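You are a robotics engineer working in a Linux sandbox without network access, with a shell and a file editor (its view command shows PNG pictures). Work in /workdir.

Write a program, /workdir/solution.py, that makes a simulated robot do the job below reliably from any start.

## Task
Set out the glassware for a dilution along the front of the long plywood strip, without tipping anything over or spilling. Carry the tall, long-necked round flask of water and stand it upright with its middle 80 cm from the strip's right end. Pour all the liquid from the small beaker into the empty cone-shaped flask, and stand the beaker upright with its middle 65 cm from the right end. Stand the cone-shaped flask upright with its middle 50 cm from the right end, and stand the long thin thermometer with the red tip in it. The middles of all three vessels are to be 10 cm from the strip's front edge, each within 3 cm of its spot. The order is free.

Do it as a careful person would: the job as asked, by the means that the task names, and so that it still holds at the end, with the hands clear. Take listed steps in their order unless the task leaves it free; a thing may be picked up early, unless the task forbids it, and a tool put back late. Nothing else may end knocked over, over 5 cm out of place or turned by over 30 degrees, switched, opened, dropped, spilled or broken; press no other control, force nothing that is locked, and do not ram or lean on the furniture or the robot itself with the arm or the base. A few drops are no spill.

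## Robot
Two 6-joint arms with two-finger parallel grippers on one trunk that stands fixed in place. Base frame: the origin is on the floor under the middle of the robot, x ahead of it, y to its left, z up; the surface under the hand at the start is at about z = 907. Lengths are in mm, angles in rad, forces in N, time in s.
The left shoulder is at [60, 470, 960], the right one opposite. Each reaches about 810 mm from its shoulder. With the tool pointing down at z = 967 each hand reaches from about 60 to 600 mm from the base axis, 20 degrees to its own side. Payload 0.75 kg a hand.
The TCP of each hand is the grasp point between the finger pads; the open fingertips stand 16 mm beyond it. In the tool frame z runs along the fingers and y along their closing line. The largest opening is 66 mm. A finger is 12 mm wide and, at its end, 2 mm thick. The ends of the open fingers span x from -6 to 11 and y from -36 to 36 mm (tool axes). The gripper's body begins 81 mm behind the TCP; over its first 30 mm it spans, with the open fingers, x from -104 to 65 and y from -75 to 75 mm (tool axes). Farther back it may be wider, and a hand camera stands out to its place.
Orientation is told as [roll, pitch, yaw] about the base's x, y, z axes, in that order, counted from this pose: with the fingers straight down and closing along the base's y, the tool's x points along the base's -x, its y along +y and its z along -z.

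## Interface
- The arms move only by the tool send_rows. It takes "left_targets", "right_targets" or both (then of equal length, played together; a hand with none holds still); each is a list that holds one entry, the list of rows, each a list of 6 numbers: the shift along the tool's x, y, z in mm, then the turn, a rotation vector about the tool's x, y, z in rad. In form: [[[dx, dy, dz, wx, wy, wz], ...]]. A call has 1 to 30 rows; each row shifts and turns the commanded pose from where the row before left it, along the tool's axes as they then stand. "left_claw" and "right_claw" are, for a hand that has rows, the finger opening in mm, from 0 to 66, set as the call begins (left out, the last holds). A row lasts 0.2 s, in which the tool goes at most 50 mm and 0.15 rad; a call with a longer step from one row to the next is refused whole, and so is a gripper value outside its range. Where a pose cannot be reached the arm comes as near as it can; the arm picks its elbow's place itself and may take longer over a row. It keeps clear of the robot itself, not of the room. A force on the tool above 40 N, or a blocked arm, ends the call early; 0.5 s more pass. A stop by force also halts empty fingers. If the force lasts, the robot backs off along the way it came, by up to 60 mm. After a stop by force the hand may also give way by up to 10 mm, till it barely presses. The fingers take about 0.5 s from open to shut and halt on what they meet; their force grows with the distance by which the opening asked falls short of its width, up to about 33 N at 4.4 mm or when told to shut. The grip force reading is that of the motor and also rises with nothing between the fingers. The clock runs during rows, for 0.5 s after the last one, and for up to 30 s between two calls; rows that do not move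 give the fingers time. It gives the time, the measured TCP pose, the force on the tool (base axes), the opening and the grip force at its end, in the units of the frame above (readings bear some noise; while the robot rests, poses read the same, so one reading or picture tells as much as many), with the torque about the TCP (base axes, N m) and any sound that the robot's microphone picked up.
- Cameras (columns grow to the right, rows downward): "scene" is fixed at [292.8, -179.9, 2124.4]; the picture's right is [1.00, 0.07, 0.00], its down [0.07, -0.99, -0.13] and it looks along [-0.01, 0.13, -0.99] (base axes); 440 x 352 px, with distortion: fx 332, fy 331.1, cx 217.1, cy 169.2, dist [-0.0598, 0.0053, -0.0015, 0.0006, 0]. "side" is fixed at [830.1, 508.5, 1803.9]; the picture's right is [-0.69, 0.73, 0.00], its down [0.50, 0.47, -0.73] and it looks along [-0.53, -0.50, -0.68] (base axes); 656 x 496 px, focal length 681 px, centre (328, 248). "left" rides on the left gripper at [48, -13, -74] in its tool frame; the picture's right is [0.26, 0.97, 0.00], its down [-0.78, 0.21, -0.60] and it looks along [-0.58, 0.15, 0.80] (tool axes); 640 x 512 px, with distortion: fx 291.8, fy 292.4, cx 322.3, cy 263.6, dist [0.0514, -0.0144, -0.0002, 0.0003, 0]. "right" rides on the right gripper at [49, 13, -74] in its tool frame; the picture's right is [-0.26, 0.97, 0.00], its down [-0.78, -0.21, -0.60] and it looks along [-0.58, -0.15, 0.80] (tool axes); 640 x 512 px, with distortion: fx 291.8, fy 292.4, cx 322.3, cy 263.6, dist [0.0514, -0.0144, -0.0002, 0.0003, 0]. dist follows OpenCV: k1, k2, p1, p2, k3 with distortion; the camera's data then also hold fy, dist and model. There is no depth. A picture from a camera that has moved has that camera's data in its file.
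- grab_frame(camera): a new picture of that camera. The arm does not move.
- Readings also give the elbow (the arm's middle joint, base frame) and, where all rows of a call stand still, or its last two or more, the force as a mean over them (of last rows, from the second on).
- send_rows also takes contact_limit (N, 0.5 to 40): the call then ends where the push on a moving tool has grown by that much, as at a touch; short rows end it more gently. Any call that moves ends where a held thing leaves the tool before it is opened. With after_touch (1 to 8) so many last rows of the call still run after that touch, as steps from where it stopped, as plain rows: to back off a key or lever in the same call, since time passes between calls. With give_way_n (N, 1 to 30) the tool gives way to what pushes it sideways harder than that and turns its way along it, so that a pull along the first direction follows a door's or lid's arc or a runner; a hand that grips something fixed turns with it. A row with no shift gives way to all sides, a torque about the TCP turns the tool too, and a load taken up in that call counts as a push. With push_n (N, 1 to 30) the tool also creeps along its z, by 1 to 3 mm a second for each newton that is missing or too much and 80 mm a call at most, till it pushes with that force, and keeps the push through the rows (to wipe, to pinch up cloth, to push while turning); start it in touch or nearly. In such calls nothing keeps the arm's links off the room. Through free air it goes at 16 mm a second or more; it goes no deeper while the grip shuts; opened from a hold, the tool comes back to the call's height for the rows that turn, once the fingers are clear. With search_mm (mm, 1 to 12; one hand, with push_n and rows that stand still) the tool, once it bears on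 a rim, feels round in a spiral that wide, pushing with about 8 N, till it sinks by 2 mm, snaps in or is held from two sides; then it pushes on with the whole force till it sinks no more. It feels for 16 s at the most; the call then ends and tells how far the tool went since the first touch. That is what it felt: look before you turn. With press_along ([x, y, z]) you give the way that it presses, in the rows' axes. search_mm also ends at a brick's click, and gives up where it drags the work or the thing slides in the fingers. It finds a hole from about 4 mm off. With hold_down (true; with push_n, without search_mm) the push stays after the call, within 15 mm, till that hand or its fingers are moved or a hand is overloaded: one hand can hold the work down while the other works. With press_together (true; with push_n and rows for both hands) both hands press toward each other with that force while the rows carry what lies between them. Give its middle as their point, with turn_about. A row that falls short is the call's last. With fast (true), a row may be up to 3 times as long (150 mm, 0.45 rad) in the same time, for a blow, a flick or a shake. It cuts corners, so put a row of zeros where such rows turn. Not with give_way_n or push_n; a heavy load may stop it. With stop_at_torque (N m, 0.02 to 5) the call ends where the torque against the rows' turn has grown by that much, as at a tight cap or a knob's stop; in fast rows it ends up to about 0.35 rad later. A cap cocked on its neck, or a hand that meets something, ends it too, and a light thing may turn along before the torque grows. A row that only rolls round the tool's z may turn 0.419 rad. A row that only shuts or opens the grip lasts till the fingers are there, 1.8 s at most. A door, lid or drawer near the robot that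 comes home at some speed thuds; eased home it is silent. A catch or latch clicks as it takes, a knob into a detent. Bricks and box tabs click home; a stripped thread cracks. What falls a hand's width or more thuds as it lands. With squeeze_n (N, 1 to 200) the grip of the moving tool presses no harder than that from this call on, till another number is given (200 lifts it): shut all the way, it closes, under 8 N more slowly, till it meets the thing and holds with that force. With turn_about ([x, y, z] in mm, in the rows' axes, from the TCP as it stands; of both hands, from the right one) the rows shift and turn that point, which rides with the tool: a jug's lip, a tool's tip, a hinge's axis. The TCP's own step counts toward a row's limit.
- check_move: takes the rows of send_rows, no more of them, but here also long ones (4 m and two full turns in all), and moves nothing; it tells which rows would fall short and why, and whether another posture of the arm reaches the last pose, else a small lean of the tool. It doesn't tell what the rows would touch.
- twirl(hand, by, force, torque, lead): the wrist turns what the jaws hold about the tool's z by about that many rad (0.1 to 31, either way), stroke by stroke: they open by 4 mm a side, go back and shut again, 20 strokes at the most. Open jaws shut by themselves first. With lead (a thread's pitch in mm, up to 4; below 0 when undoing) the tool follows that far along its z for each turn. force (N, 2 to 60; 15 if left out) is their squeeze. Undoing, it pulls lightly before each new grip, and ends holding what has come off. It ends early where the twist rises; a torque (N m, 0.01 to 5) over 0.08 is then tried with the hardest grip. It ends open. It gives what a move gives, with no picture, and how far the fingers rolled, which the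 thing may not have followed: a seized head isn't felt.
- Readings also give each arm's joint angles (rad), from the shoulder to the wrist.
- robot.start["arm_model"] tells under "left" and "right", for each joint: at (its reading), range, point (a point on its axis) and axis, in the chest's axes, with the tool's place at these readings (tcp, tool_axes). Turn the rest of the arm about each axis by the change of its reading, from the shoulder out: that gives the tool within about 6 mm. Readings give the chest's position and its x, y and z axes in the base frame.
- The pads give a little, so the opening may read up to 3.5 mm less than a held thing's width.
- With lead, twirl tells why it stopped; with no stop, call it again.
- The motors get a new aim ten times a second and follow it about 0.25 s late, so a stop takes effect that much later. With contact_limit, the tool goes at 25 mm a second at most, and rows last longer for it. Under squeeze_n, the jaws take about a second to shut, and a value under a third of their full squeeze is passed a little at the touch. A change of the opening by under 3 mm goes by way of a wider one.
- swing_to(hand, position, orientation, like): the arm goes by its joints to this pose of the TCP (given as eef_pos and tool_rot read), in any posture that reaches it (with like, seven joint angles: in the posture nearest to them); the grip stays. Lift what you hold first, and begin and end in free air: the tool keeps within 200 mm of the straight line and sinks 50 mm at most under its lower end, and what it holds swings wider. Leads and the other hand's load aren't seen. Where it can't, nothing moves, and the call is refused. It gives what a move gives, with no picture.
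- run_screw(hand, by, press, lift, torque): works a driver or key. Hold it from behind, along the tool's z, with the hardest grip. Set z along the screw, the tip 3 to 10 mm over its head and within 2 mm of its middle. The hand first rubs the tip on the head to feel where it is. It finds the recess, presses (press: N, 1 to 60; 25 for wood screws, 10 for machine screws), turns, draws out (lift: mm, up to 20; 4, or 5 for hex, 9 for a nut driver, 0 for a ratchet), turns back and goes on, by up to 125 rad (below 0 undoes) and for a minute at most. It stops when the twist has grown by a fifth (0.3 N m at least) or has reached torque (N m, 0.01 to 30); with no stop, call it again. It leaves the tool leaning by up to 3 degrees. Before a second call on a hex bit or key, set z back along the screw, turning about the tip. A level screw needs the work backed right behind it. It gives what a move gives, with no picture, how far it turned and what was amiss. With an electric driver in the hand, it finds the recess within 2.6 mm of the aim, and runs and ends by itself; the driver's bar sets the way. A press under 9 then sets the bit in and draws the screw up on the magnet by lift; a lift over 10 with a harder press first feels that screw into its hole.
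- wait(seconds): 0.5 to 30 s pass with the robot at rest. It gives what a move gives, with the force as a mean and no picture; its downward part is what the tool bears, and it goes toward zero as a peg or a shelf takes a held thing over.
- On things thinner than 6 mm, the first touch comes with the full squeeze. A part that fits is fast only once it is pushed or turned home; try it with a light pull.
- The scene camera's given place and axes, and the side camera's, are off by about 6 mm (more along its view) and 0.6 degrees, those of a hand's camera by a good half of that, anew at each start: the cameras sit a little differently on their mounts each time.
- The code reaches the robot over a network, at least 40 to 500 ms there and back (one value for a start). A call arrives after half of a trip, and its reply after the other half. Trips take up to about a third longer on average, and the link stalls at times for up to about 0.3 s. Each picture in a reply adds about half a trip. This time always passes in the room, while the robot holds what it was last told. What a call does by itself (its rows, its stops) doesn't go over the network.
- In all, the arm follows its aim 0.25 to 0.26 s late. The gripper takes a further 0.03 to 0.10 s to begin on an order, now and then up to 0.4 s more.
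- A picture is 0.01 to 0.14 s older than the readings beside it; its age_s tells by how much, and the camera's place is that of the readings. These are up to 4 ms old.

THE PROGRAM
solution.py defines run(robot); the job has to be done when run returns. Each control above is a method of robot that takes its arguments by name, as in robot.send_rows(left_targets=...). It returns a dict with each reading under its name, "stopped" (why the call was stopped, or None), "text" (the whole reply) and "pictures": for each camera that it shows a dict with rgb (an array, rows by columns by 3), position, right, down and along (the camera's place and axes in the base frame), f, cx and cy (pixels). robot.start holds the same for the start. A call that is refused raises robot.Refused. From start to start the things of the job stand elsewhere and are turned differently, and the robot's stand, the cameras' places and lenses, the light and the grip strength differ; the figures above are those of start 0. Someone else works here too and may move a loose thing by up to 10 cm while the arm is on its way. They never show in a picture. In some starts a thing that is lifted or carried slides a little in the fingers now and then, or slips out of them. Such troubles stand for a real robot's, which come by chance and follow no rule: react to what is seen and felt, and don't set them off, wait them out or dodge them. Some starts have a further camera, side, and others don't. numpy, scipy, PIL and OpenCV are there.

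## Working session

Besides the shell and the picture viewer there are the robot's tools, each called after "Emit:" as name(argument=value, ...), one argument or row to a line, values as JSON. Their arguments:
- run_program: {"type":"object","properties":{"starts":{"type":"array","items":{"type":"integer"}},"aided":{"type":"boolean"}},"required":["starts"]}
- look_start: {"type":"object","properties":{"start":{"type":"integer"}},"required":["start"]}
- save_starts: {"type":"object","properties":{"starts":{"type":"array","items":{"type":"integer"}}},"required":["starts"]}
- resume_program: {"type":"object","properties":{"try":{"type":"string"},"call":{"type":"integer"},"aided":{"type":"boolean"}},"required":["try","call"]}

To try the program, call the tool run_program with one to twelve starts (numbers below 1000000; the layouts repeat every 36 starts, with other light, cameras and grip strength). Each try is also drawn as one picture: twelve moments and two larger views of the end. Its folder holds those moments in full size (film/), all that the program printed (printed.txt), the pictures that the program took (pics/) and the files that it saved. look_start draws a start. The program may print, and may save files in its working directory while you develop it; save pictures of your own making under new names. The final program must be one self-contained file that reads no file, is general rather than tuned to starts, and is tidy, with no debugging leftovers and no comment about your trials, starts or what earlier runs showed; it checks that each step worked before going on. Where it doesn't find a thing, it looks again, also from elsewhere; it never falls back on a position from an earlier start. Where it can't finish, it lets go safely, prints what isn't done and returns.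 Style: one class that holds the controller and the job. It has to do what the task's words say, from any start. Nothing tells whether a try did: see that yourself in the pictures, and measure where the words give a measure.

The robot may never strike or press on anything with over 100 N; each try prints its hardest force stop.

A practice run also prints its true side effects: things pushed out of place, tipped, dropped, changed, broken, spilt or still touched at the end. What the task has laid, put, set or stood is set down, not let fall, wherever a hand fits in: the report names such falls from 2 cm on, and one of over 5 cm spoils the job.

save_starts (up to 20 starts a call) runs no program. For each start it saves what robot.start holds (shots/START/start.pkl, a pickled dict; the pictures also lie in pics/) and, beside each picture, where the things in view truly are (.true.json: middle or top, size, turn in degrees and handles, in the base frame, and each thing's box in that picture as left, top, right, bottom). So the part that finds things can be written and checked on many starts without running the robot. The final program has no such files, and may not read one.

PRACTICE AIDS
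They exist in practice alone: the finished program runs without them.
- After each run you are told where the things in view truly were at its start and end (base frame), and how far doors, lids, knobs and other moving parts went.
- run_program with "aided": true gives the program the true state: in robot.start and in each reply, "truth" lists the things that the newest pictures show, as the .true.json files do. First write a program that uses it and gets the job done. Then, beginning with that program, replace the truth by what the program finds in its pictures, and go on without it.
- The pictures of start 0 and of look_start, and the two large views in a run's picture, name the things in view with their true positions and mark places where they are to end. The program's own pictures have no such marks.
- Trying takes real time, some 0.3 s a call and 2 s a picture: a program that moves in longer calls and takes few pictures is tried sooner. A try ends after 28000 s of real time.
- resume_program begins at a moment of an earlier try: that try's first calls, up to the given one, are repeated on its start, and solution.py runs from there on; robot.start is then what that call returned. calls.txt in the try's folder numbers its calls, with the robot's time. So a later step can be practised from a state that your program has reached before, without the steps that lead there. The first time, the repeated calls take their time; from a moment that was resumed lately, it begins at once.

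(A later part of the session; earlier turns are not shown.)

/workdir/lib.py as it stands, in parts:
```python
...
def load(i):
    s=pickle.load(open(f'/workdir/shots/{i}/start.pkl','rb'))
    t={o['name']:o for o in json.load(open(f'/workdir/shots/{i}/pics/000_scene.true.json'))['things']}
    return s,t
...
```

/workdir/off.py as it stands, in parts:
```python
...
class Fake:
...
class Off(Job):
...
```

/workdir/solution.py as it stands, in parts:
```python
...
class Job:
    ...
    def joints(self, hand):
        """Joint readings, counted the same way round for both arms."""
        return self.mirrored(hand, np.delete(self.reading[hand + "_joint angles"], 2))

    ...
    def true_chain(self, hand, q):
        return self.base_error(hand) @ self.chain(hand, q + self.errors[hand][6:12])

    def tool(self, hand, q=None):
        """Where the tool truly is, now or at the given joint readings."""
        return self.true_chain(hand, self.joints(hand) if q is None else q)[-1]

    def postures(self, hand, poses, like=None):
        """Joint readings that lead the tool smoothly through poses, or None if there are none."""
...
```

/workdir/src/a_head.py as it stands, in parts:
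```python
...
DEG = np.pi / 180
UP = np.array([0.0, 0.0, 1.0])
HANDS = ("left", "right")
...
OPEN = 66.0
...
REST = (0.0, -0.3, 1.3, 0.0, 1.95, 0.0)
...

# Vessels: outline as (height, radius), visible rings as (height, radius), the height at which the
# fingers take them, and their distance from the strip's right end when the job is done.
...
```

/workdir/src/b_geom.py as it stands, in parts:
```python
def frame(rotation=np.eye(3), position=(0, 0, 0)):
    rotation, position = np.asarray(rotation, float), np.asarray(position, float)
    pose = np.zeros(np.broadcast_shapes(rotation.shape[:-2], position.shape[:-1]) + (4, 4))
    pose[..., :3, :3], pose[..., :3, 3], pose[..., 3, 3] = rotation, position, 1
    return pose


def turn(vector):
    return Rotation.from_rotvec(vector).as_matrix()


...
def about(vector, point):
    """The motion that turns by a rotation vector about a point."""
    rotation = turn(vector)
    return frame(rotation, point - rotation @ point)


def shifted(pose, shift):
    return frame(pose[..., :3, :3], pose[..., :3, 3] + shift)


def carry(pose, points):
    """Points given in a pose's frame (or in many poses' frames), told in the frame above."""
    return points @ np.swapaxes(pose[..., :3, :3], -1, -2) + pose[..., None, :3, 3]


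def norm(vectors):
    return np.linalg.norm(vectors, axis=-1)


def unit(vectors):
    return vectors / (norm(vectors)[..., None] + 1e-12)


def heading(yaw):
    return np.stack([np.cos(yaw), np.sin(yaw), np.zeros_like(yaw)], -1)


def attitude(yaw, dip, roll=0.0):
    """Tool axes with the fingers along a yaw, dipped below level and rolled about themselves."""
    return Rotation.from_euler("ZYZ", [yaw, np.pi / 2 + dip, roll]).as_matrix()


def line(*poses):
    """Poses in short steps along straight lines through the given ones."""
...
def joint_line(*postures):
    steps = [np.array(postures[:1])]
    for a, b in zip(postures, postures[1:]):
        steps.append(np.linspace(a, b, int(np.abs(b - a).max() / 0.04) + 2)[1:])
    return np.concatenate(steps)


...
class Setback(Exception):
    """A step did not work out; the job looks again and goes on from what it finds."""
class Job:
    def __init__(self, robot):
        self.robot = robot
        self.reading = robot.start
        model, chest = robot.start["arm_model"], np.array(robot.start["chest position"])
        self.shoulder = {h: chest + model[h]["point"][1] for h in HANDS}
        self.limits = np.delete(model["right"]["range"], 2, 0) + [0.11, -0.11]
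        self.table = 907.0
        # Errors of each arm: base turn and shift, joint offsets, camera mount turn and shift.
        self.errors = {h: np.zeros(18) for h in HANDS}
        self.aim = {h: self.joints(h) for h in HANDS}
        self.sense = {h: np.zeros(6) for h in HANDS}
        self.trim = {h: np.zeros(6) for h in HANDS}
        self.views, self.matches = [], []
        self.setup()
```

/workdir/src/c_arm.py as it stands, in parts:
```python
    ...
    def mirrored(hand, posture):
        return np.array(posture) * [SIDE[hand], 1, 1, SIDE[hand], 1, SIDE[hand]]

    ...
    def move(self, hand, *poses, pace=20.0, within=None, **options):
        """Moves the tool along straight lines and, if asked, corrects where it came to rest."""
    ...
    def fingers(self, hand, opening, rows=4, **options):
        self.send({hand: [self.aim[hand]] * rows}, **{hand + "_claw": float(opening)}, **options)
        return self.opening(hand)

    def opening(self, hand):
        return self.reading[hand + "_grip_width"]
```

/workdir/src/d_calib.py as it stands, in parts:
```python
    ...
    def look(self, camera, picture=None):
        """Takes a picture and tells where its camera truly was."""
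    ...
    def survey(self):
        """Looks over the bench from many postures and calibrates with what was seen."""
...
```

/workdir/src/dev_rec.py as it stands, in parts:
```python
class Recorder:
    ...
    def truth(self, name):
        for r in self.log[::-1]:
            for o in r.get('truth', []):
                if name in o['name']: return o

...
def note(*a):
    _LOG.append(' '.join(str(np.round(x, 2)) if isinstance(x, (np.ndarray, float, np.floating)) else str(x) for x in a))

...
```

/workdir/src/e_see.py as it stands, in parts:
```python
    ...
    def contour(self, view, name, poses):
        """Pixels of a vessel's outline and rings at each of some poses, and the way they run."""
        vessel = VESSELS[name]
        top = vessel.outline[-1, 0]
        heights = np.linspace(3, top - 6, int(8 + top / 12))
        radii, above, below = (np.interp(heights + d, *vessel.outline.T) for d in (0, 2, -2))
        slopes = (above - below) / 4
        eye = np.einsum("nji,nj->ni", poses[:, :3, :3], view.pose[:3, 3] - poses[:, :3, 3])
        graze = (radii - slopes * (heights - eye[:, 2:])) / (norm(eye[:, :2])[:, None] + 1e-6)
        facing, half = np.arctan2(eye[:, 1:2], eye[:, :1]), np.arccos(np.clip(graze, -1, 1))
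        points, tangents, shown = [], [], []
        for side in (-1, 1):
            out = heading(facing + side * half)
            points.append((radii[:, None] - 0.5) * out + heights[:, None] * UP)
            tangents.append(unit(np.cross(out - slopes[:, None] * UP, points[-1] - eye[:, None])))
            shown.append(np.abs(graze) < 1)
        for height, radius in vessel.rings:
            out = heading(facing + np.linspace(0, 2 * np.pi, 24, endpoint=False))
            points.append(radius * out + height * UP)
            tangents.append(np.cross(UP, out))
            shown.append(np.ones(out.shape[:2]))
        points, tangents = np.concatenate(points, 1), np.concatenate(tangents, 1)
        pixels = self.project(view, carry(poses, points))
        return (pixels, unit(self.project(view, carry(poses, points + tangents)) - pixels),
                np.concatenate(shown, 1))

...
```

View /workdir/tmp/m1.png

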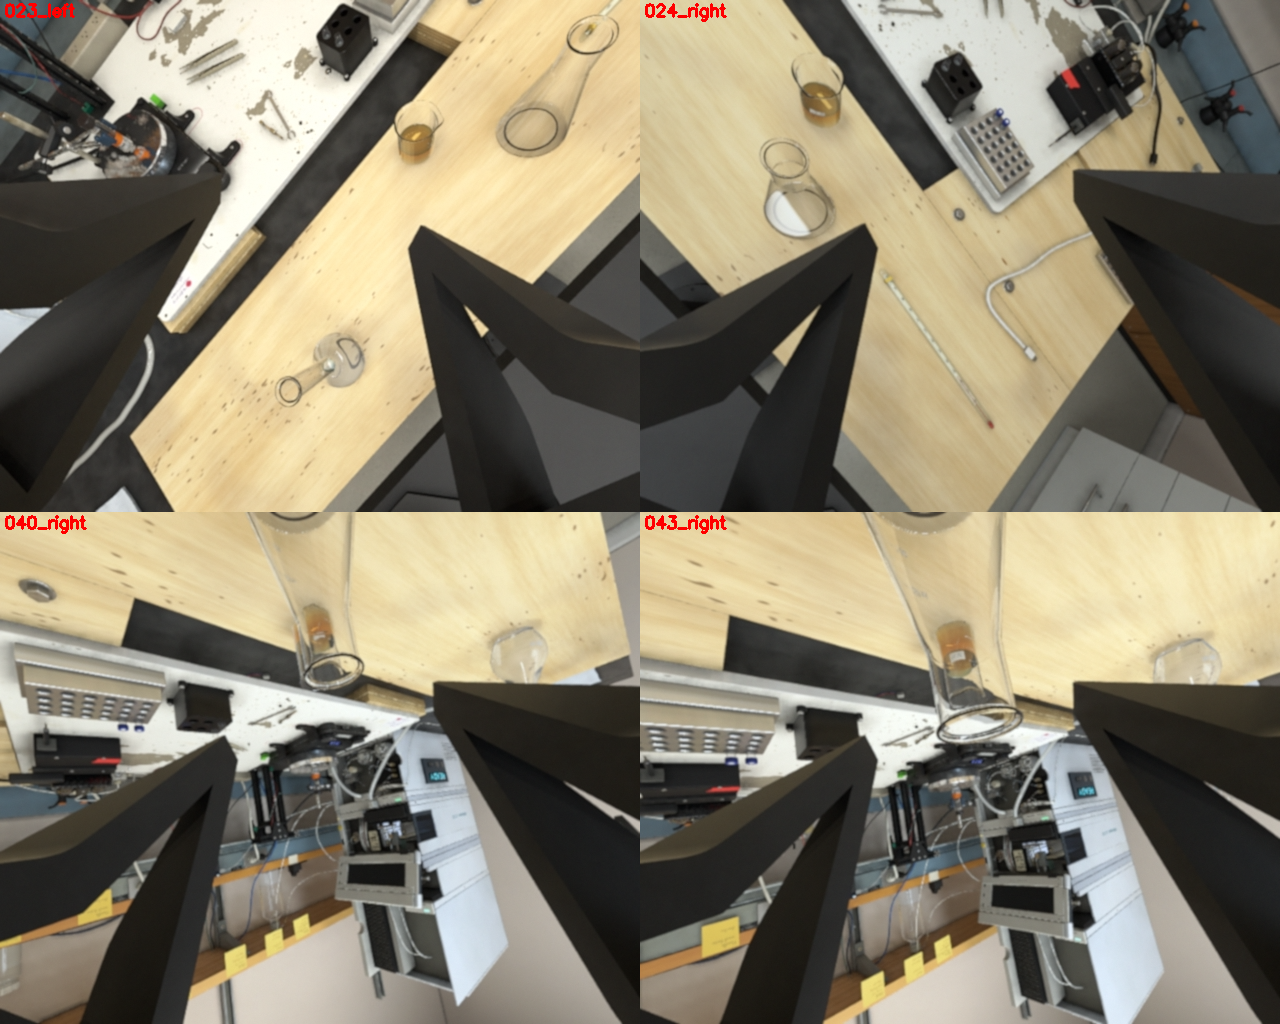

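```bash
cd /workdir && python3 - <<'E'
s=open('src/a_head.py').read()
i=s.index('# Vessels: outline')
s=s[:i]+'''# Things: outline and visible rings as (height, radius), the height at which the fingers take them,
# how steeply the fingers may point, and the distance from the strip's right end at which they end.
ROUND, BEAKER, CONE, ROD = "round flask", "beaker", "conical flask", "thermometer"
VESSELS = (CONE, BEAKER, ROUND)
THINGS = {
    ROUND: SimpleNamespace(
        outline=np.array([(0, 20), (8, 27), (18, 32.5), (28, 35.2), (38, 35.3), (48, 33), (58, 28.5),
                          (70, 21), (82, 13.5), (95, 10.3), (205, 10.3), (210, 12)]),
        rings=((209, 11.3),), grip=172.0, dips=(45, 55, 35, 20), spot=800.0),
    BEAKER: SimpleNamespace(
        outline=np.array([(0, 24), (4, 25), (67, 25), (72, 27)]),
        rings=((71.5, 26.3), (0.5, 23.5)), grip=38.0, dips=(35, 30, 45), spot=650.0),
    CONE: SimpleNamespace(
        outline=np.array([(0, 36), (3, 40.5), (8, 42), (14, 41), (103, 17), (140, 17), (145, 19.5)]),
        rings=((144, 18.3), (0.5, 31.5)), grip=122.0, dips=(45, 55, 35, 15), spot=500.0),
    ROD: SimpleNamespace(outline=np.array([(0, 4.0), (300, 4.0)]), grip=200.0),
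}
FROM_FRONT = 100.0

# Boxes around gripper body, wrist and forearm: the frame of the arm they ride on, and two corners.
ARM_BOXES = ((6, (-104, -75, -140), (65, 75, -78)), (6, (-45, -45, -225), (45, 45, -140)),
             (2, (-35, -35, 0), (35, 35, 300)))
# Sections of a finger: place along the tool's z, half width, thickness.
FINGER = np.array([(16, 6.5, 2.5), (0, 9.5, 11), (-16, 12.5, 19), (-32, 16, 28), (-48, 19, 36),
                   (-78, 19, 40)])
MARGINS = (30.0, 18.0, 8.0)
LIFT, STAND_OFF, HOVER = 18.0, 75.0, 250.0

# Pouring: the beaker's tilt, and its lip's place past the middle of the flask's mouth and over it.
POUR = np.array([(0, -45, 22), (30, -23, 22), (48, -9, 21), (60, -6, 16), (75, -6, 12), (90, -6, 10),
                 (115, -4, 11)]) * [DEG, 1, 1]
'''
open('src/a_head.py','w').write(s)
s=open('src/e_see.py').read().replace('VESSELS[name]','THINGS[name]')
open('src/e_see.py','w').write(s)
s=open('src/b_geom.py').read().replace('''        self.views, self.matches = [], []
''','''        self.views, self.matches = [], []
        # Poses of the things, with z from foot to top, and the spots at which the vessels end.
        self.place, self.goal = {}, {}
        self.margin = MARGINS[0]
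        self.held = None
        self.poured = self.inserted = False
''')
open('src/b_geom.py','w').write(s)
E
cat > src/g_plan.py <<'E'

    # ------------------------------------------------------------------ planning

    @staticmethod
    def height(name):
        return THINGS[name].outline[-1, 0]

    @staticmethod
    def radius(name, height):
        return np.interp(height, *THINGS[name].outline.T)

    def surface(self, name):
        """Points all over a thing; the thermometer in the flask may lean any way."""
        heights = np.linspace(0, self.height(name), int(self.height(name) / 18) + 2)
        radii, pose = self.radius(name, heights), self.place[name]
        if name == ROD and self.inserted:
            radii, pose = np.interp(heights, (120, 300), (10, 65)), self.place[CONE]
        around = heading(np.linspace(0, 2 * np.pi, int(3 + radii.max() / 4), endpoint=False))
        points = radii[:, None, None] * around + heights[:, None, None] * UP
        return carry(pose, points.reshape(-1, 3))

    @staticmethod
    def boxes(opening):
        return ARM_BOXES + tuple((6, (-half, -opening / 2 - thick, z), (half, opening / 2 + thick, end))
                                 for (end, _, _), (z, half, thick) in zip(FINGER, FINGER[1:]))

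    def gap(self, hand, path, boxes, names):
        """The least distance between parts of an arm on a path and some of the things."""
        points = np.concatenate([self.surface(name) for name in names])
        frames = self.true_chain(hand, path)
        local = {k: carry(np.linalg.inv(frames[k]), points) for k in {box[0] for box in boxes}}
        return min(norm(local[k] - np.clip(local[k], low, high)).min() for k, low, high in boxes)

    def is_clear(self, hand, path, name, hold=None):
        """Whether a hand on its way to a thing, from it or with it keeps clear of the others."""
        path, others = path[::-2], [other for other in self.place if other != name]
        if name == CONE and self.inserted:
            others.remove(ROD)
        if hold is None:
            own = [n for n in self.place if n not in others]
            clear = self.gap(hand, path, ARM_BOXES, own) > MARGINS[-1]
        else:
            points = np.concatenate([self.surface(other) for other in others])
            local = carry(np.linalg.inv(self.tool(hand, path) @ hold), points)
            level = np.clip(local[..., 2], 0, self.height(name))
            aside = np.maximum(norm(local[..., :2]) - self.radius(name, level), 0)
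            clear = np.hypot(aside, local[..., 2] - level).min() > self.margin * 0.7
        return clear and self.gap(hand, path, self.boxes(OPEN), others) > self.margin

    def route(self, hand, q, poses, name, hold=None):
        """The joints' path from q straight through some poses, or None if it is not free."""
        path = self.postures(hand, line(self.tool(hand, q), *poses), q)
        if path is None or np.abs(path[1:, 4]).min() < 0.17 + self.margin / 170:
            return None
        return path if self.is_clear(hand, path, name, hold) else None

    def first(self, options, *arguments):
        """The first of some options, with as much room around it as can be had."""
        for self.margin in MARGINS:
            for option in options(*arguments):
                return option
        raise Setback("there is no free way")

    def bearing(self, hand, point):
        return np.arctan2(*(point - self.shoulder[hand])[1::-1])

    def way_out(self, grasp):
        """The poses by which the hand leaves a thing: back along the fingers, then up."""
        back = shifted(grasp, -STAND_OFF * grasp[:3, 2])
        return back, shifted(back, max(self.table + HOVER - back[2, 3], 10) * UP)

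    def grasps(self, name):
        """Hands and poses that could take a thing, the handiest first."""
        thing, pose, found = THINGS[name], self.place[name], []
        point = pose[:3, 3] + thing.grip * pose[:3, 2]
        for hand in HANDS:
            bearing, far = self.bearing(hand, point), norm(point - self.shoulder[hand])
            if name == ROD:
                along = np.arctan2(*pose[1::-1, 2])
                for slant, roll in itertools.product((0, 12, -12, 24), (0, np.pi)):
                    axes = attitude(along, (90 + slant) * DEG, roll)
                    rise = FINGER[0, 0] * np.cos(slant * DEG) + FINGER[0, 1] * np.sin(abs(slant) * DEG)
                    back = (self.table + rise - point[2]) / axes[2, 2]
                    found.append((far + 10 * abs(slant), hand, frame(axes, point + back * axes[:, 2])))
            else:
                for (rank, dip), off in itertools.product(enumerate(thing.dips), range(-80, 81, 20)):
                    found.append((far + 35 * rank + abs(off), hand,
                                  frame(attitude(bearing + off * DEG, dip * DEG), point)))
        return [option[1:] for option in sorted(found, key=lambda option: option[0])]

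    def pickups(self, name, spot):
        """Ways to take a thing after which the rest of its step can be done."""
        for hand, grasp in self.grasps(name):
            back, hover = self.way_out(grasp)
            q = self.postures(hand, grasp)
            out = None if q is None else self.route(hand, q[0], (back, hover), name)
            if out is None or not self.is_clear(hand, joint_line(self.joints(hand), out[-1]), name):
                continue
            held = SimpleNamespace(hand=hand, name=name, hold=np.linalg.inv(grasp) @ self.place[name],
                                   grasp=grasp, hover=out[-1], spot=spot)
            if name == ROD:
                rest = self.insertions(held, q[0])
            elif name == BEAKER and not self.poured and spot is self.goal[name]:
                rest = (way for there, _ in itertools.islice(self.pourings(held, q[0]), 2)
                        for way in self.placings(held, there[-1]))
            else:
                rest = self.placings(held, q[0])
            if next(rest, None) is not None:
                yield held

    def carryings(self, held, q, end):
        """Free paths that take a held vessel to a pose of the tool, the lowest first."""
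        start = self.tool(held.hand, q)
        start = shifted(start, max(self.table + LIFT - (start @ held.hold)[2, 3], 0) * UP)
        between = line(start, end)
        across = unit(np.cross(UP, (end - start)[:3, 3]))
        detours = [[shifted(between[len(between) // 2], d * across)] for d in (0, 60, -60, 130, -130)]
        for rise in (50, 120, 190, 250):
            detours.append([shifted(p, max(self.table + rise - (p @ held.hold)[2, 3], 0) * UP)
                            for p in (start, end)])
        for detour in detours:
            path = self.route(held.hand, q, [start, *detour, end], held.name, held.hold)
            if path is not None:
                yield path

    def turned_ways(self, held, q, point):
        """Poses of the tool with the held thing upright on a point, the least wrist travel first."""
        poses = frame(turn(np.arange(0, 360, 12)[:, None] * DEG * UP), point) @ np.linalg.inv(held.hold)
        found = [(pose, self.postures(held.hand, pose)) for pose in poses]
        return sorted(((pose, there[0]) for pose, there in found if there is not None),
                      key=lambda option: norm(option[1] - q) + abs(option[1][3]) / 2)

    def placings(self, held, q):
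        """Paths to just over a held vessel's spot from which the hand can set it down and leave."""
        for down, there in self.turned_ways(held, q, held.spot):
            if (self.is_clear(held.hand, there[None], held.name, held.hold)
                    and self.route(held.hand, there, self.way_out(down), held.name) is not None):
                yield from self.carryings(held, q, shifted(down, LIFT * UP))

    def pour_poses(self, held, upright, toward):
        """Poses of the tool that tip the beaker, toward a level direction, into the flask."""
        mouth = self.place[CONE][:3, 3] + self.height(CONE) * UP
        top = self.height(BEAKER)
        lip = (upright @ held.hold)[:3, 3] + top * UP + self.radius(BEAKER, top) * toward
        tilts = np.linspace(0, POUR[-1, 0], 31)
        past, over = (np.interp(tilts, POUR[:, 0], column)[:, None] for column in POUR.T[1:])
        tipped = np.array([about(tilt * np.cross(UP, toward), lip) @ upright for tilt in tilts])
        return shifted(tipped, mouth + past * toward + over * UP - lip)

    def pourings(self, held, q):
        """Paths to the flask and through the pour, those with the calmest arm first."""
        hand, found = held.hand, []
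        width = 2 * self.radius(BEAKER, THINGS[BEAKER].grip)
        for upright, _ in self.turned_ways(held, q, self.place[CONE][:3, 3] + 95 * UP)[:10]:
            for side in (60, -60, 75, -75):
                toward = heading(np.arctan2(*upright[1::-1, 2]) + side * DEG)
                tip = self.postures(hand, self.pour_poses(held, upright, toward))
                if (tip is not None and tip[:, 4].min() > 0.17 + self.margin / 170
                        and self.gap(hand, tip[::2], self.boxes(width), [CONE]) > self.margin / 4
                        and self.gap(hand, tip[::2], self.boxes(OPEN), [ROUND, ROD]) > self.margin):
                    found.append((norm(np.diff(tip, axis=0)).sum() + norm(tip[0] - q) / 2, tip))
        for _, tip in sorted(found, key=lambda option: option[0]):
            for there in itertools.islice(self.carryings(held, q, self.tool(hand, tip[0])), 1):
                yield there, tip

    def insertions(self, held, q):
        """Paths that bring the thermometer upright over the flask, from where it can go in."""
        hand, foot = held.hand, self.place[CONE][:3, 3]
        start = self.tool(hand, q)
        up = self.route(hand, q, [shifted(start, max(self.table + 200 - start[2, 3], 1) * UP)],
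                        ROD, held.hold)
        for down, there in self.turned_ways(held, q, foot) if up is not None else ():
            over = self.route(hand, there, [shifted(down, (self.height(CONE) + 45) * UP)], CONE)
            if over is None or self.route(hand, there, self.way_out(down), CONE) is None:
                continue
            for rise in (0.0, 0.2, 0.4):
                swing = joint_line(up[-1], (up[-1] + over[-1]) / 2 - rise * np.eye(6)[1], over[-1])
                ends = carry(self.tool(hand, swing) @ held.hold, np.outer((0, self.height(ROD)), UP))
                if ends[..., 2].min() > self.table + 120 and self.is_clear(hand, swing, ROD, held.hold):
                    yield np.vstack([up, swing])

    def is_done(self, name):
        if name == ROD:
            return self.inserted
        there = norm((self.place[name][:3, 3] - self.goal[name])[:2]) < 12
        return there and (self.poured or name != BEAKER)

    def steps(self):
        """The steps of the job that can be done next, in their best order."""
        for name in THINGS if False else VESSELS + (ROD,):
            if not self.is_done(name) and (name != ROD or self.poured):
                yield from self.pickups(name, self.goal.get(name))
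E
cat > build.sh <<'E'
#!/bin/bash
# usage: build.sh [devfile]
cd /workdir
if [ -n "$1" ]; then cat src/[a-z]_*.py src/dev_rec.py src/$1 > solution.py; else cat src/[a-z]_*.py src/final_run.py > solution.py; fi
E
chmod +x build.sh; printf '\n\ndef run(robot):\n    Job(robot).run()\n' > src/final_run.py; sed -i '/self.setup()/d' src/b_geom.py; ./build.sh
cat > t4.py <<'E'
from off import *
import lib,time
TN={ROUND:'measuring flask',BEAKER:'small beaker',CONE:'conical flask'}
def mk(i):
    s,t=lib.load(i);job=Off(Fake(s));c=np.array(t['plywood front strip']['top'])
    for n in TN:
        job.place[n]=frame(position=t[TN[n]]['centre'][:2]+[907]);job.goal[n]=c+[-33,THINGS[n].spot-638,0]
    r=t['lab thermometer'];job.place[ROD]=frame(attitude(r['yaw']*DEG,0),np.array(r['centre'])-150*heading(r['yaw']*DEG))
    job.reading=dict(s)
    for h in HANDS: job.reading[h+'_joint angles']=np.insert(REST,2,0)
    return job
def desc(job,h,T): return 'dip%.0f off%.0f'%(-np.arcsin(T[2,2])/DEG,(np.arctan2(T[1,2],T[0,2])-job.bearing(h,T[:3,3]))/DEG)
if __name__=='__main__':
  for i in (map(int,sys.argv[1:]) if sys.argv[1:] else range(36)):
    job=mk(i);out=[];t=time.time()
    while not all(map(job.is_done,THINGS)):
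        try: H=job.first(job.steps)
        except Setback: out.append('FAIL');break
        m=job.margin;q=job.postures(H.hand,H.grasp)[0];o=f'{H.name[:4]} {H.hand[0]} m{m:.0f} '+desc(job,H.hand,H.grasp)
        if H.name==ROD:
            p=job.first(job.insertions,H,q);job.inserted=True
        else:
            if H.name==BEAKER and not job.poured and H.spot is job.goal[BEAKER]:
                th,tip=job.first(job.pourings,H,q);q=th[-1];job.poured=True;o+=' pour '+desc(job,H.hand,job.tool(H.hand,q))+' %.1f'%norm(np.diff(tip,axis=0)).sum()
            p=job.first(job.placings,H,q);job.place[H.name]=frame(position=H.spot)
        out.append(o+' > '+desc(job,H.hand,job.tool(H.hand,p[-1])))
    print(i,'%.0fs'%(time.time()-t),' | '.join(out),flush=True)
E
timeout 550 python3 t4.py
```

```text
0 2s coni r m30 dip45 off-0 > dip45 off-3 | roun l m30 dip45 off0 > dip45 off4 | beak l m8 dip35 off20 pour dip35 off43 2.9 > dip35 off76 | ther r m30 dip90 off60 > dip0 off66
1 3s coni r m30 dip45 off0 > dip45 off-2 | roun l m30 dip45 off0 > dip45 off4 | beak r m8 dip35 off-20 pour dip35 off-15 2.8 > dip35 off-19 | ther r m30 dip90 off-163 > dip-0 off-60
2 2s coni r m30 dip45 off0 > dip45 off1 | roun l m30 dip45 off-20 > dip45 off-84 | beak l m8 dip35 off20 pour dip35 off47 3.1 > dip35 off81 | ther r m30 dip90 off-102 > dip0 off-68
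3 2s coni r m30 dip45 off0 > dip45 off1 | roun l m30 dip45 off0 > dip45 off-5 | beak l m8 dip35 off20 pour dip35 off38 2.6 > dip35 off71 | ther r m30 dip90 off101 > dip0 off59
4 0s coni r m30 dip45 off0 > dip45 off-17 | roun l m30 dip45 off0 > dip45 off5 | FAIL
5 3s roun l m30 dip45 off0 > dip45 off3 | beak l m8 dip35 off20 pour dip35 off33 2.4 > dip35 off76 | coni r m30 dip45 off0 > dip45 off6 | ther r m30 dip90 off-82 > dip0 off-55
6 1s coni r m30 dip45 off0 > dip45 off6 | roun l m30 dip45 off0 > dip45 off2 | beak l m8 dip35 off20 pour dip35 off32 2.9 > dip35 off63 | ther r m30 dip90 off40 > dip0 off63
7 2s coni r m30 dip45 off0 > dip45 off6 | roun l m30 dip45 off0 > dip45 off1 | beak l m8 dip35 off40 pour dip35 off32 2.8 > dip35 off62 | FAIL
8 0s coni r m30 dip45 off0 > dip45 off-0 | roun l m30 dip45 off0 > dip45 off5 | FAIL
9 2s coni r m30 dip45 off-0 > dip45 off-2 | roun l m30 dip45 off-0 > dip45 off16 | beak l m8 dip35 off20 pour dip35 off43 2.9 > dip35 off76 | ther r m30 dip90 off-99 > dip-0 off-68
10 1s coni r m30 dip45 off-0 > dip45 off2 | roun l m30 dip45 off0 > dip45 off3 | beak l m8 dip35 off20 pour dip35 off37 2.3 > dip35 off59 | ther r m30 dip90 off-78 > dip0 off-72
11 2s coni r m30 dip45 off0 > dip45 off-6 | roun l m30 dip45 off-0 > dip45 off32 | beak l m8 dip35 off40 pour dip35 off37 2.6 > dip35 off70 | ther r m30 dip78 off42 > dip-12 off71
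12 2s coni r m30 dip45 off0 > dip45 off2 | roun l m30 dip45 off-0 > dip45 off-0 | beak l m8 dip30 off60 pour dip30 off41 2.5 > dip30 off63 | ther r m30 dip90 off52 > dip0 off75
13 2s roun l m30 dip45 off0 > dip45 off-1 | beak l m8 dip35 off20 pour dip35 off45 3.0 > dip35 off77 | ther r m30 dip90 off-201 > dip-0 off65
14 2s coni r m30 dip45 off0 > dip45 off-3 | roun l m30 dip45 off0 > dip45 off-4 | beak l m8 dip35 off-60 pour dip35 off-35 2.7 > dip35 off84 | ther r m30 dip90 off77 > dip-0 off78
15 3s coni r m30 dip45 off0 > dip45 off3 | roun l m30 dip45 off0 > dip45 off-1 | beak l m8 dip35 off-40 pour dip35 off-33 2.7 > dip35 off74 | ther r m30 dip90 off80 > dip-0 off66
16 1s coni r m30 dip45 off0 > dip45 off-2 | roun l m30 dip45 off0 > dip45 off0 | beak l m8 dip35 off20 pour dip35 off49 3.1 > dip35 off82 | ther r m30 dip90 off-58 > dip0 off-68
17 1s coni r m30 dip45 off0 > dip45 off-0 | roun l m30 dip45 off0 > dip45 off0 | beak l m8 dip35 off-60 pour dip35 off-29 2.7 > dip35 off76 | ther r m30 dip90 off68 > dip-0 off55
18 1s coni r m30 dip45 off0 > dip45 off1 | roun l m30 dip45 off0 > dip45 off3 | beak l m8 dip35 off40 pour dip35 off34 2.8 > dip35 off64 | ther r m30 dip90 off-161 > dip0 off-41
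19 7s coni r m30 dip45 off0 > dip45 off0 | roun l m18 dip45 off0 > dip45 off-2 | beak l m8 dip45 off80 pour dip45 off31 2.5 > dip45 off62 | ther r m30 dip90 off138 > dip0 off55
20 2s coni r m30 dip45 off0 > dip45 off-10 | roun l m30 dip45 off-20 > dip45 off-88 | beak l m8 dip35 off20 pour dip35 off49 3.1 > dip35 off82 | ther r m30 dip90 off115 > dip0 off66
21 2s coni r m30 dip45 off0 > dip45 off-0 | roun l m30 dip45 off0 > dip45 off2 | beak l m8 dip35 off-40 pour dip35 off-35 2.7 > dip35 off84 | ther r m30 dip90 off-125 > dip0 off-56
22 2s coni r m30 dip45 off0 > dip45 off-5 | roun l m30 dip45 off0 > dip45 off-2 | beak r m8 dip35 off-20 pour dip35 off-32 3.2 > dip35 off-32 | FAIL
23 4s coni r m30 dip45 off0 > dip45 off3 | roun l m30 dip45 off0 > dip45 off-5 | beak l m8 dip35 off20 pour dip35 off44 2.9 > dip35 off77 | ther r m30 dip90 off-172 > dip0 off54
24 2s coni r m30 dip45 off0 > dip45 off-2 | roun l m30 dip45 off0 > dip45 off-4 | beak l m8 dip35 off20 pour dip35 off49 3.1 > dip35 off82 | FAIL
25 1s coni r m30 dip45 off0 > dip45 off-2 | roun l m30 dip45 off0 > dip45 off16 | beak l m8 dip35 off80 pour dip35 off35 2.8 > dip35 off66 | ther r m30 dip78 off-21 > dip-12 off-67
26 1s coni r m30 dip45 off-0 > dip45 off-4 | roun l m30 dip45 off0 > dip45 off-5 | beak l m8 dip45 off0 pour dip45 off-22 2.4 > dip45 off25 | ther r m30 dip90 off-201 > dip0 off66
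27 2s coni r m30 dip45 off0 > dip45 off4 | roun l m30 dip45 off0 > dip45 off23 | beak l m8 dip35 off40 pour dip35 off49 3.1 > dip35 off82 | ther r m30 dip90 off-29 > dip0 off-80
28 2s coni r m30 dip45 off0 > dip45 off5 | roun l m30 dip45 off-0 > dip45 off21 | beak l m8 dip35 off40 pour dip35 off34 2.8 > dip35 off65 | ther r m30 dip90 off71 > dip0 off55
29 5s coni r m30 dip45 off-0 > dip45 off-21 | roun l m30 dip45 off0 > dip45 off2 | beak l m8 dip35 off20 pour dip35 off33 2.9 > dip35 off64 | ther r m30 dip90 off22 > dip0 off63
30 2s coni r m30 dip45 off0 > dip45 off-1 | roun l m30 dip45 off0 > dip45 off-1 | beak l m8 dip35 off40 pour dip35 off27 2.9 > dip35 off58 | ther r m30 dip78 off58 > dip12 off-59
31 5s roun l m30 dip45 off0 > dip45 off-7 | beak r m8 dip35 off-20 pour dip35 off-33 3.0 > dip35 off-37 | coni r m30 dip45 off0 > dip45 off-3 | ther r m30 dip90 off-106 > dip-0 off-59
32 3s coni r m30 dip45 off0 > dip45 off-21 | roun l m30 dip45 off0 > dip45 off3 | beak l m8 dip35 off20 pour dip35 off6 2.6 > dip35 off47 | ther r m30 dip78 off4 > dip-12 off-48
33 2s coni r m30 dip45 off0 > dip45 off-5 | roun l m30 dip45 off-0 > dip45 off-6 | beak l m8 dip35 off-40 pour dip35 off-33 2.7 > dip35 off74 | ther r m30 dip90 off-39 > dip0 off-80
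34 2s coni r m30 dip45 off0 > dip45 off-2 | roun l m30 dip45 off0 > dip45 off3 | beak l m8 dip35 off20 pour dip35 off47 3.0 > dip35 off81 | ther r m30 dipnan off-97 > dip-0 off-68
35 1s coni r m30 dip45 off0 > dip45 off-4 | roun l m30 dip45 off-0 > dip45 off-2 | beak l m8 dip35 off20 pour dip35 off49 3.2 > dip35 off83 | ther r m30 dip90 off-122 > dip0 off-68/workdir/t4.py:12: RuntimeWarning: invalid value encountered in arcsin
  def desc(job,h,T): return 'dip%.0f off%.0f'%(-np.arcsin(T[2,2])/DEG,(np.arctan2(T[1,2],T[0,2])-job.bearing(h,T[:3,3]))/DEG)
```

```bash
cd /workdir && cat > src/dev2.py <<'E'


TN = {ROUND: 'measuring', BEAKER: 'beaker', CONE: 'conical', ROD: 'thermometer'}
class Dev(Job):
    def drive(self, paths, pace=32.0, **o):
        super().drive(paths, pace, **o)
        for h, p in paths.items():
            note('  drive', len(self.robot.log) - 1, h, self.reading['t'], (self.tool(h) - self.tool(h, p[-1]))[:3, 3].round(1), (1000 * (self.joints(h) - p[-1])).round(), (1000*self.trim[h]).round(), self.reading[h+'_ft_force'], self.opening(h))
    def tell(self, name, *cams):
        for c in cams: self.look(c)
        t = self.robot.truth(TN[name]); note('TRUTH', len(self.robot.log) - 1, {k: v for k, v in t.items() if k not in ('box', 'size')})
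    def truths(self):
        c = np.array(self.robot.truth('strip')['top'])
        for n in VESSELS:
            self.place[n] = frame(position=list(self.robot.truth(TN[n])['centre'][:2]) + [self.table])
            self.goal[n] = np.r_[c[:2] + [-33, THINGS[n].spot - 638], self.table]
        r = self.robot.truth('thermometer'); self.place[ROD] = frame(attitude(r['yaw'] * DEG, 0), np.array(r['centre']) - 150 * heading(r['yaw'] * DEG))
    def rest(self, *hands):
        self.drive({h: joint_line(self.joints(h), self.mirrored(h, REST)) for h in hands})
    def watch(self, hand, point, dist, dip=40):
        for off in (0, 25, -25, 50, -50):
            R = attitude(self.bearing(hand, point) + off * DEG, dip * DEG)
            eye = point - dist * (R @ [-np.sin(0.3), 0, np.cos(0.3)])
            q = self.postures(hand, frame(R, eye - R @ [48, 0, -74]))
            if q is not None and q[0, 4] > 0.3 and self.gap(hand, joint_line(self.joints(hand), q[0]), self.boxes(OPEN), list(self.place)) > 20:
                self.drive({hand: joint_line(self.joints(hand), q[0])}); return
        note('no watch')
    def take(self, H):
        h = H.hand
        self.drive({h: joint_line(self.joints(h), H.hover)}); self.tell(H.name, h)
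        self.move(h, self.way_out(H.grasp)[0], within=2); self.tell(H.name, h)
        if H.name == ROD:
            for dz in (10, 4, 1, -1, -3):
                self.move(h, shifted(H.grasp, dz * UP), pace=8)
            self.tell(H.name, h)
        else:
            self.move(h, H.grasp, pace=12, within=1.5); self.tell(H.name, h)
        note('width', self.fingers(h, 0, rows=6, squeeze_n=25), self.reading[h + '_gripper_force'])
        self.tell(H.name, h)
        H.hold = np.linalg.inv(self.tool(h)) @ self.place[H.name]
        self.trim[h][:] = 0
        self.move(h, shifted(self.tool(h), LIFT * UP), pace=8, within=3); self.tell(H.name, h)
    def put(self, H):
        h = H.hand
        p = self.first(self.placings, H, self.joints(h)); self.drive({h: p}, 20); self.tell(H.name, h)
        over = self.tool(h, p[-1])
        for dz in (4, -2): self.move(h, shifted(over, (dz - LIFT) * UP), pace=6)
        self.tell(H.name, h)
        self.fingers(h, OPEN); self.tell(H.name, h)
        back, hover = self.way_out(self.tool(h))
        self.move(h, back, pace=12); self.tell(H.name, h)
        self.move(h, hover); self.tell(H.name, h)
        self.rest(h); self.truths()
    def run(self):
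        self.survey(); self.truths(); self.rest(*HANDS)
        H = self.first(self.pickups, CONE, self.goal[CONE]); self.take(H); self.put(H)
        H = self.first(self.pickups, BEAKER, self.goal[BEAKER]); self.take(H)
        there, tip = self.first(self.pourings, H, self.joints(H.hand))
        other = HANDS[H.hand == 'left']
        self.watch(other, self.place[CONE][:3, 3] + 140 * UP, 300)
        self.drive({H.hand: there}, 20); self.tell(BEAKER, *HANDS)
        for a, b, pace in ((0, 13, 14), (13, 17, 5), (17, 20, 4), (20, 23, 4), (23, 26, 5), (26, 31, 8)):
            self.drive({H.hand: tip[a:b]}, pace); self.tell(BEAKER, *HANDS); self.tell(CONE)
        self.reading = self.robot.wait(seconds=2); self.tell(BEAKER, other, 'side')
        self.drive({H.hand: tip[::-1]}, 14); self.tell(BEAKER, *HANDS); self.tell(CONE)
        self.poured = True; self.rest(other); self.put(H)
        H = self.first(self.pickups, ROUND, self.goal[ROUND]); self.take(H); self.put(H)
        H = self.first(self.pickups, ROD, None); self.take(H); h = H.hand
        p = self.first(self.insertions, H, self.joints(h)); self.drive({h: p}, 20)
        self.watch('left', self.place[CONE][:3, 3] + 200 * UP, 280, 25)
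        self.tell(ROD, *HANDS)
        over = self.tool(h, p[-1])
        for dz in (30, 80, 186):
            self.move(h, shifted(over, -dz * UP), pace=10, within=2); self.tell(ROD, *HANDS)
        self.fingers(h, 16); self.tell(ROD, 'left')
        self.fingers(h, OPEN); self.tell(ROD, *HANDS)
        back, hover = self.way_out(self.tool(h))
        self.move(h, back, pace=12); self.tell(ROD, *HANDS)
        self.rest(*HANDS); self.tell(ROD, 'side', 'scene')
E
./build.sh dev2.py
```

```text
(no output)
```

Emit:
run_program(
  starts=[0],
  aided=true,
)

```text
start 0: the program ran to its end; ended at 311 s after 175 calls; force stops 0; side effects: none; picture: runs/007_start0/film.png
truly, at the start (base frame, mm): small beaker middle [478.0, 29.0, 944.0], turned -59.0 degrees; conical flask middle [371.0, -74.0, 979.0], turned 88.0 degrees; plywood front strip top [371.0, 65.0, 907.0], turned -90.0 degrees; measuring flask middle [354.0, 334.0, 1012.0], turned -52.0 degrees; lab thermometer middle [395.0, -349.0, 912.0], turned 87.0 degrees; white data connector middle [514.0, -468.0, 910.0], turned -85.0 degrees; paper label middle [651.0, 455.0, 921.0], turned -90.0 degrees
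truly, at the end (base frame, mm): small beaker middle [340.0, 78.0, 944.0], turned -76.0 degrees; conical flask middle [341.0, -73.0, 979.0], turned 88.0 degrees; plywood front strip top [371.0, 65.0, 907.0], turned -90.0 degrees; measuring flask middle [339.0, 228.0, 1012.0], turned -64.0 degrees; lab thermometer middle [344.0, -83.0, 1061.0], turned -63.0 degrees; white data connector middle [514.0, -468.0, 910.0], turned -85.0 degrees
truly, parts that move: stir knob turns from 0 (shut) to 270 (open) degrees: 0 at the start, 0 to 0 on the way, 0 at the end; heat knob turns from 0 (shut) to 270 (open) degrees: 0 at the start, 0 to 0 on the way, 0 at the end; hotplate power switch turns from -12 (shut) to 12 (open) degrees: 12 at the start, 12 to 12 on the way, 12 at the end
```

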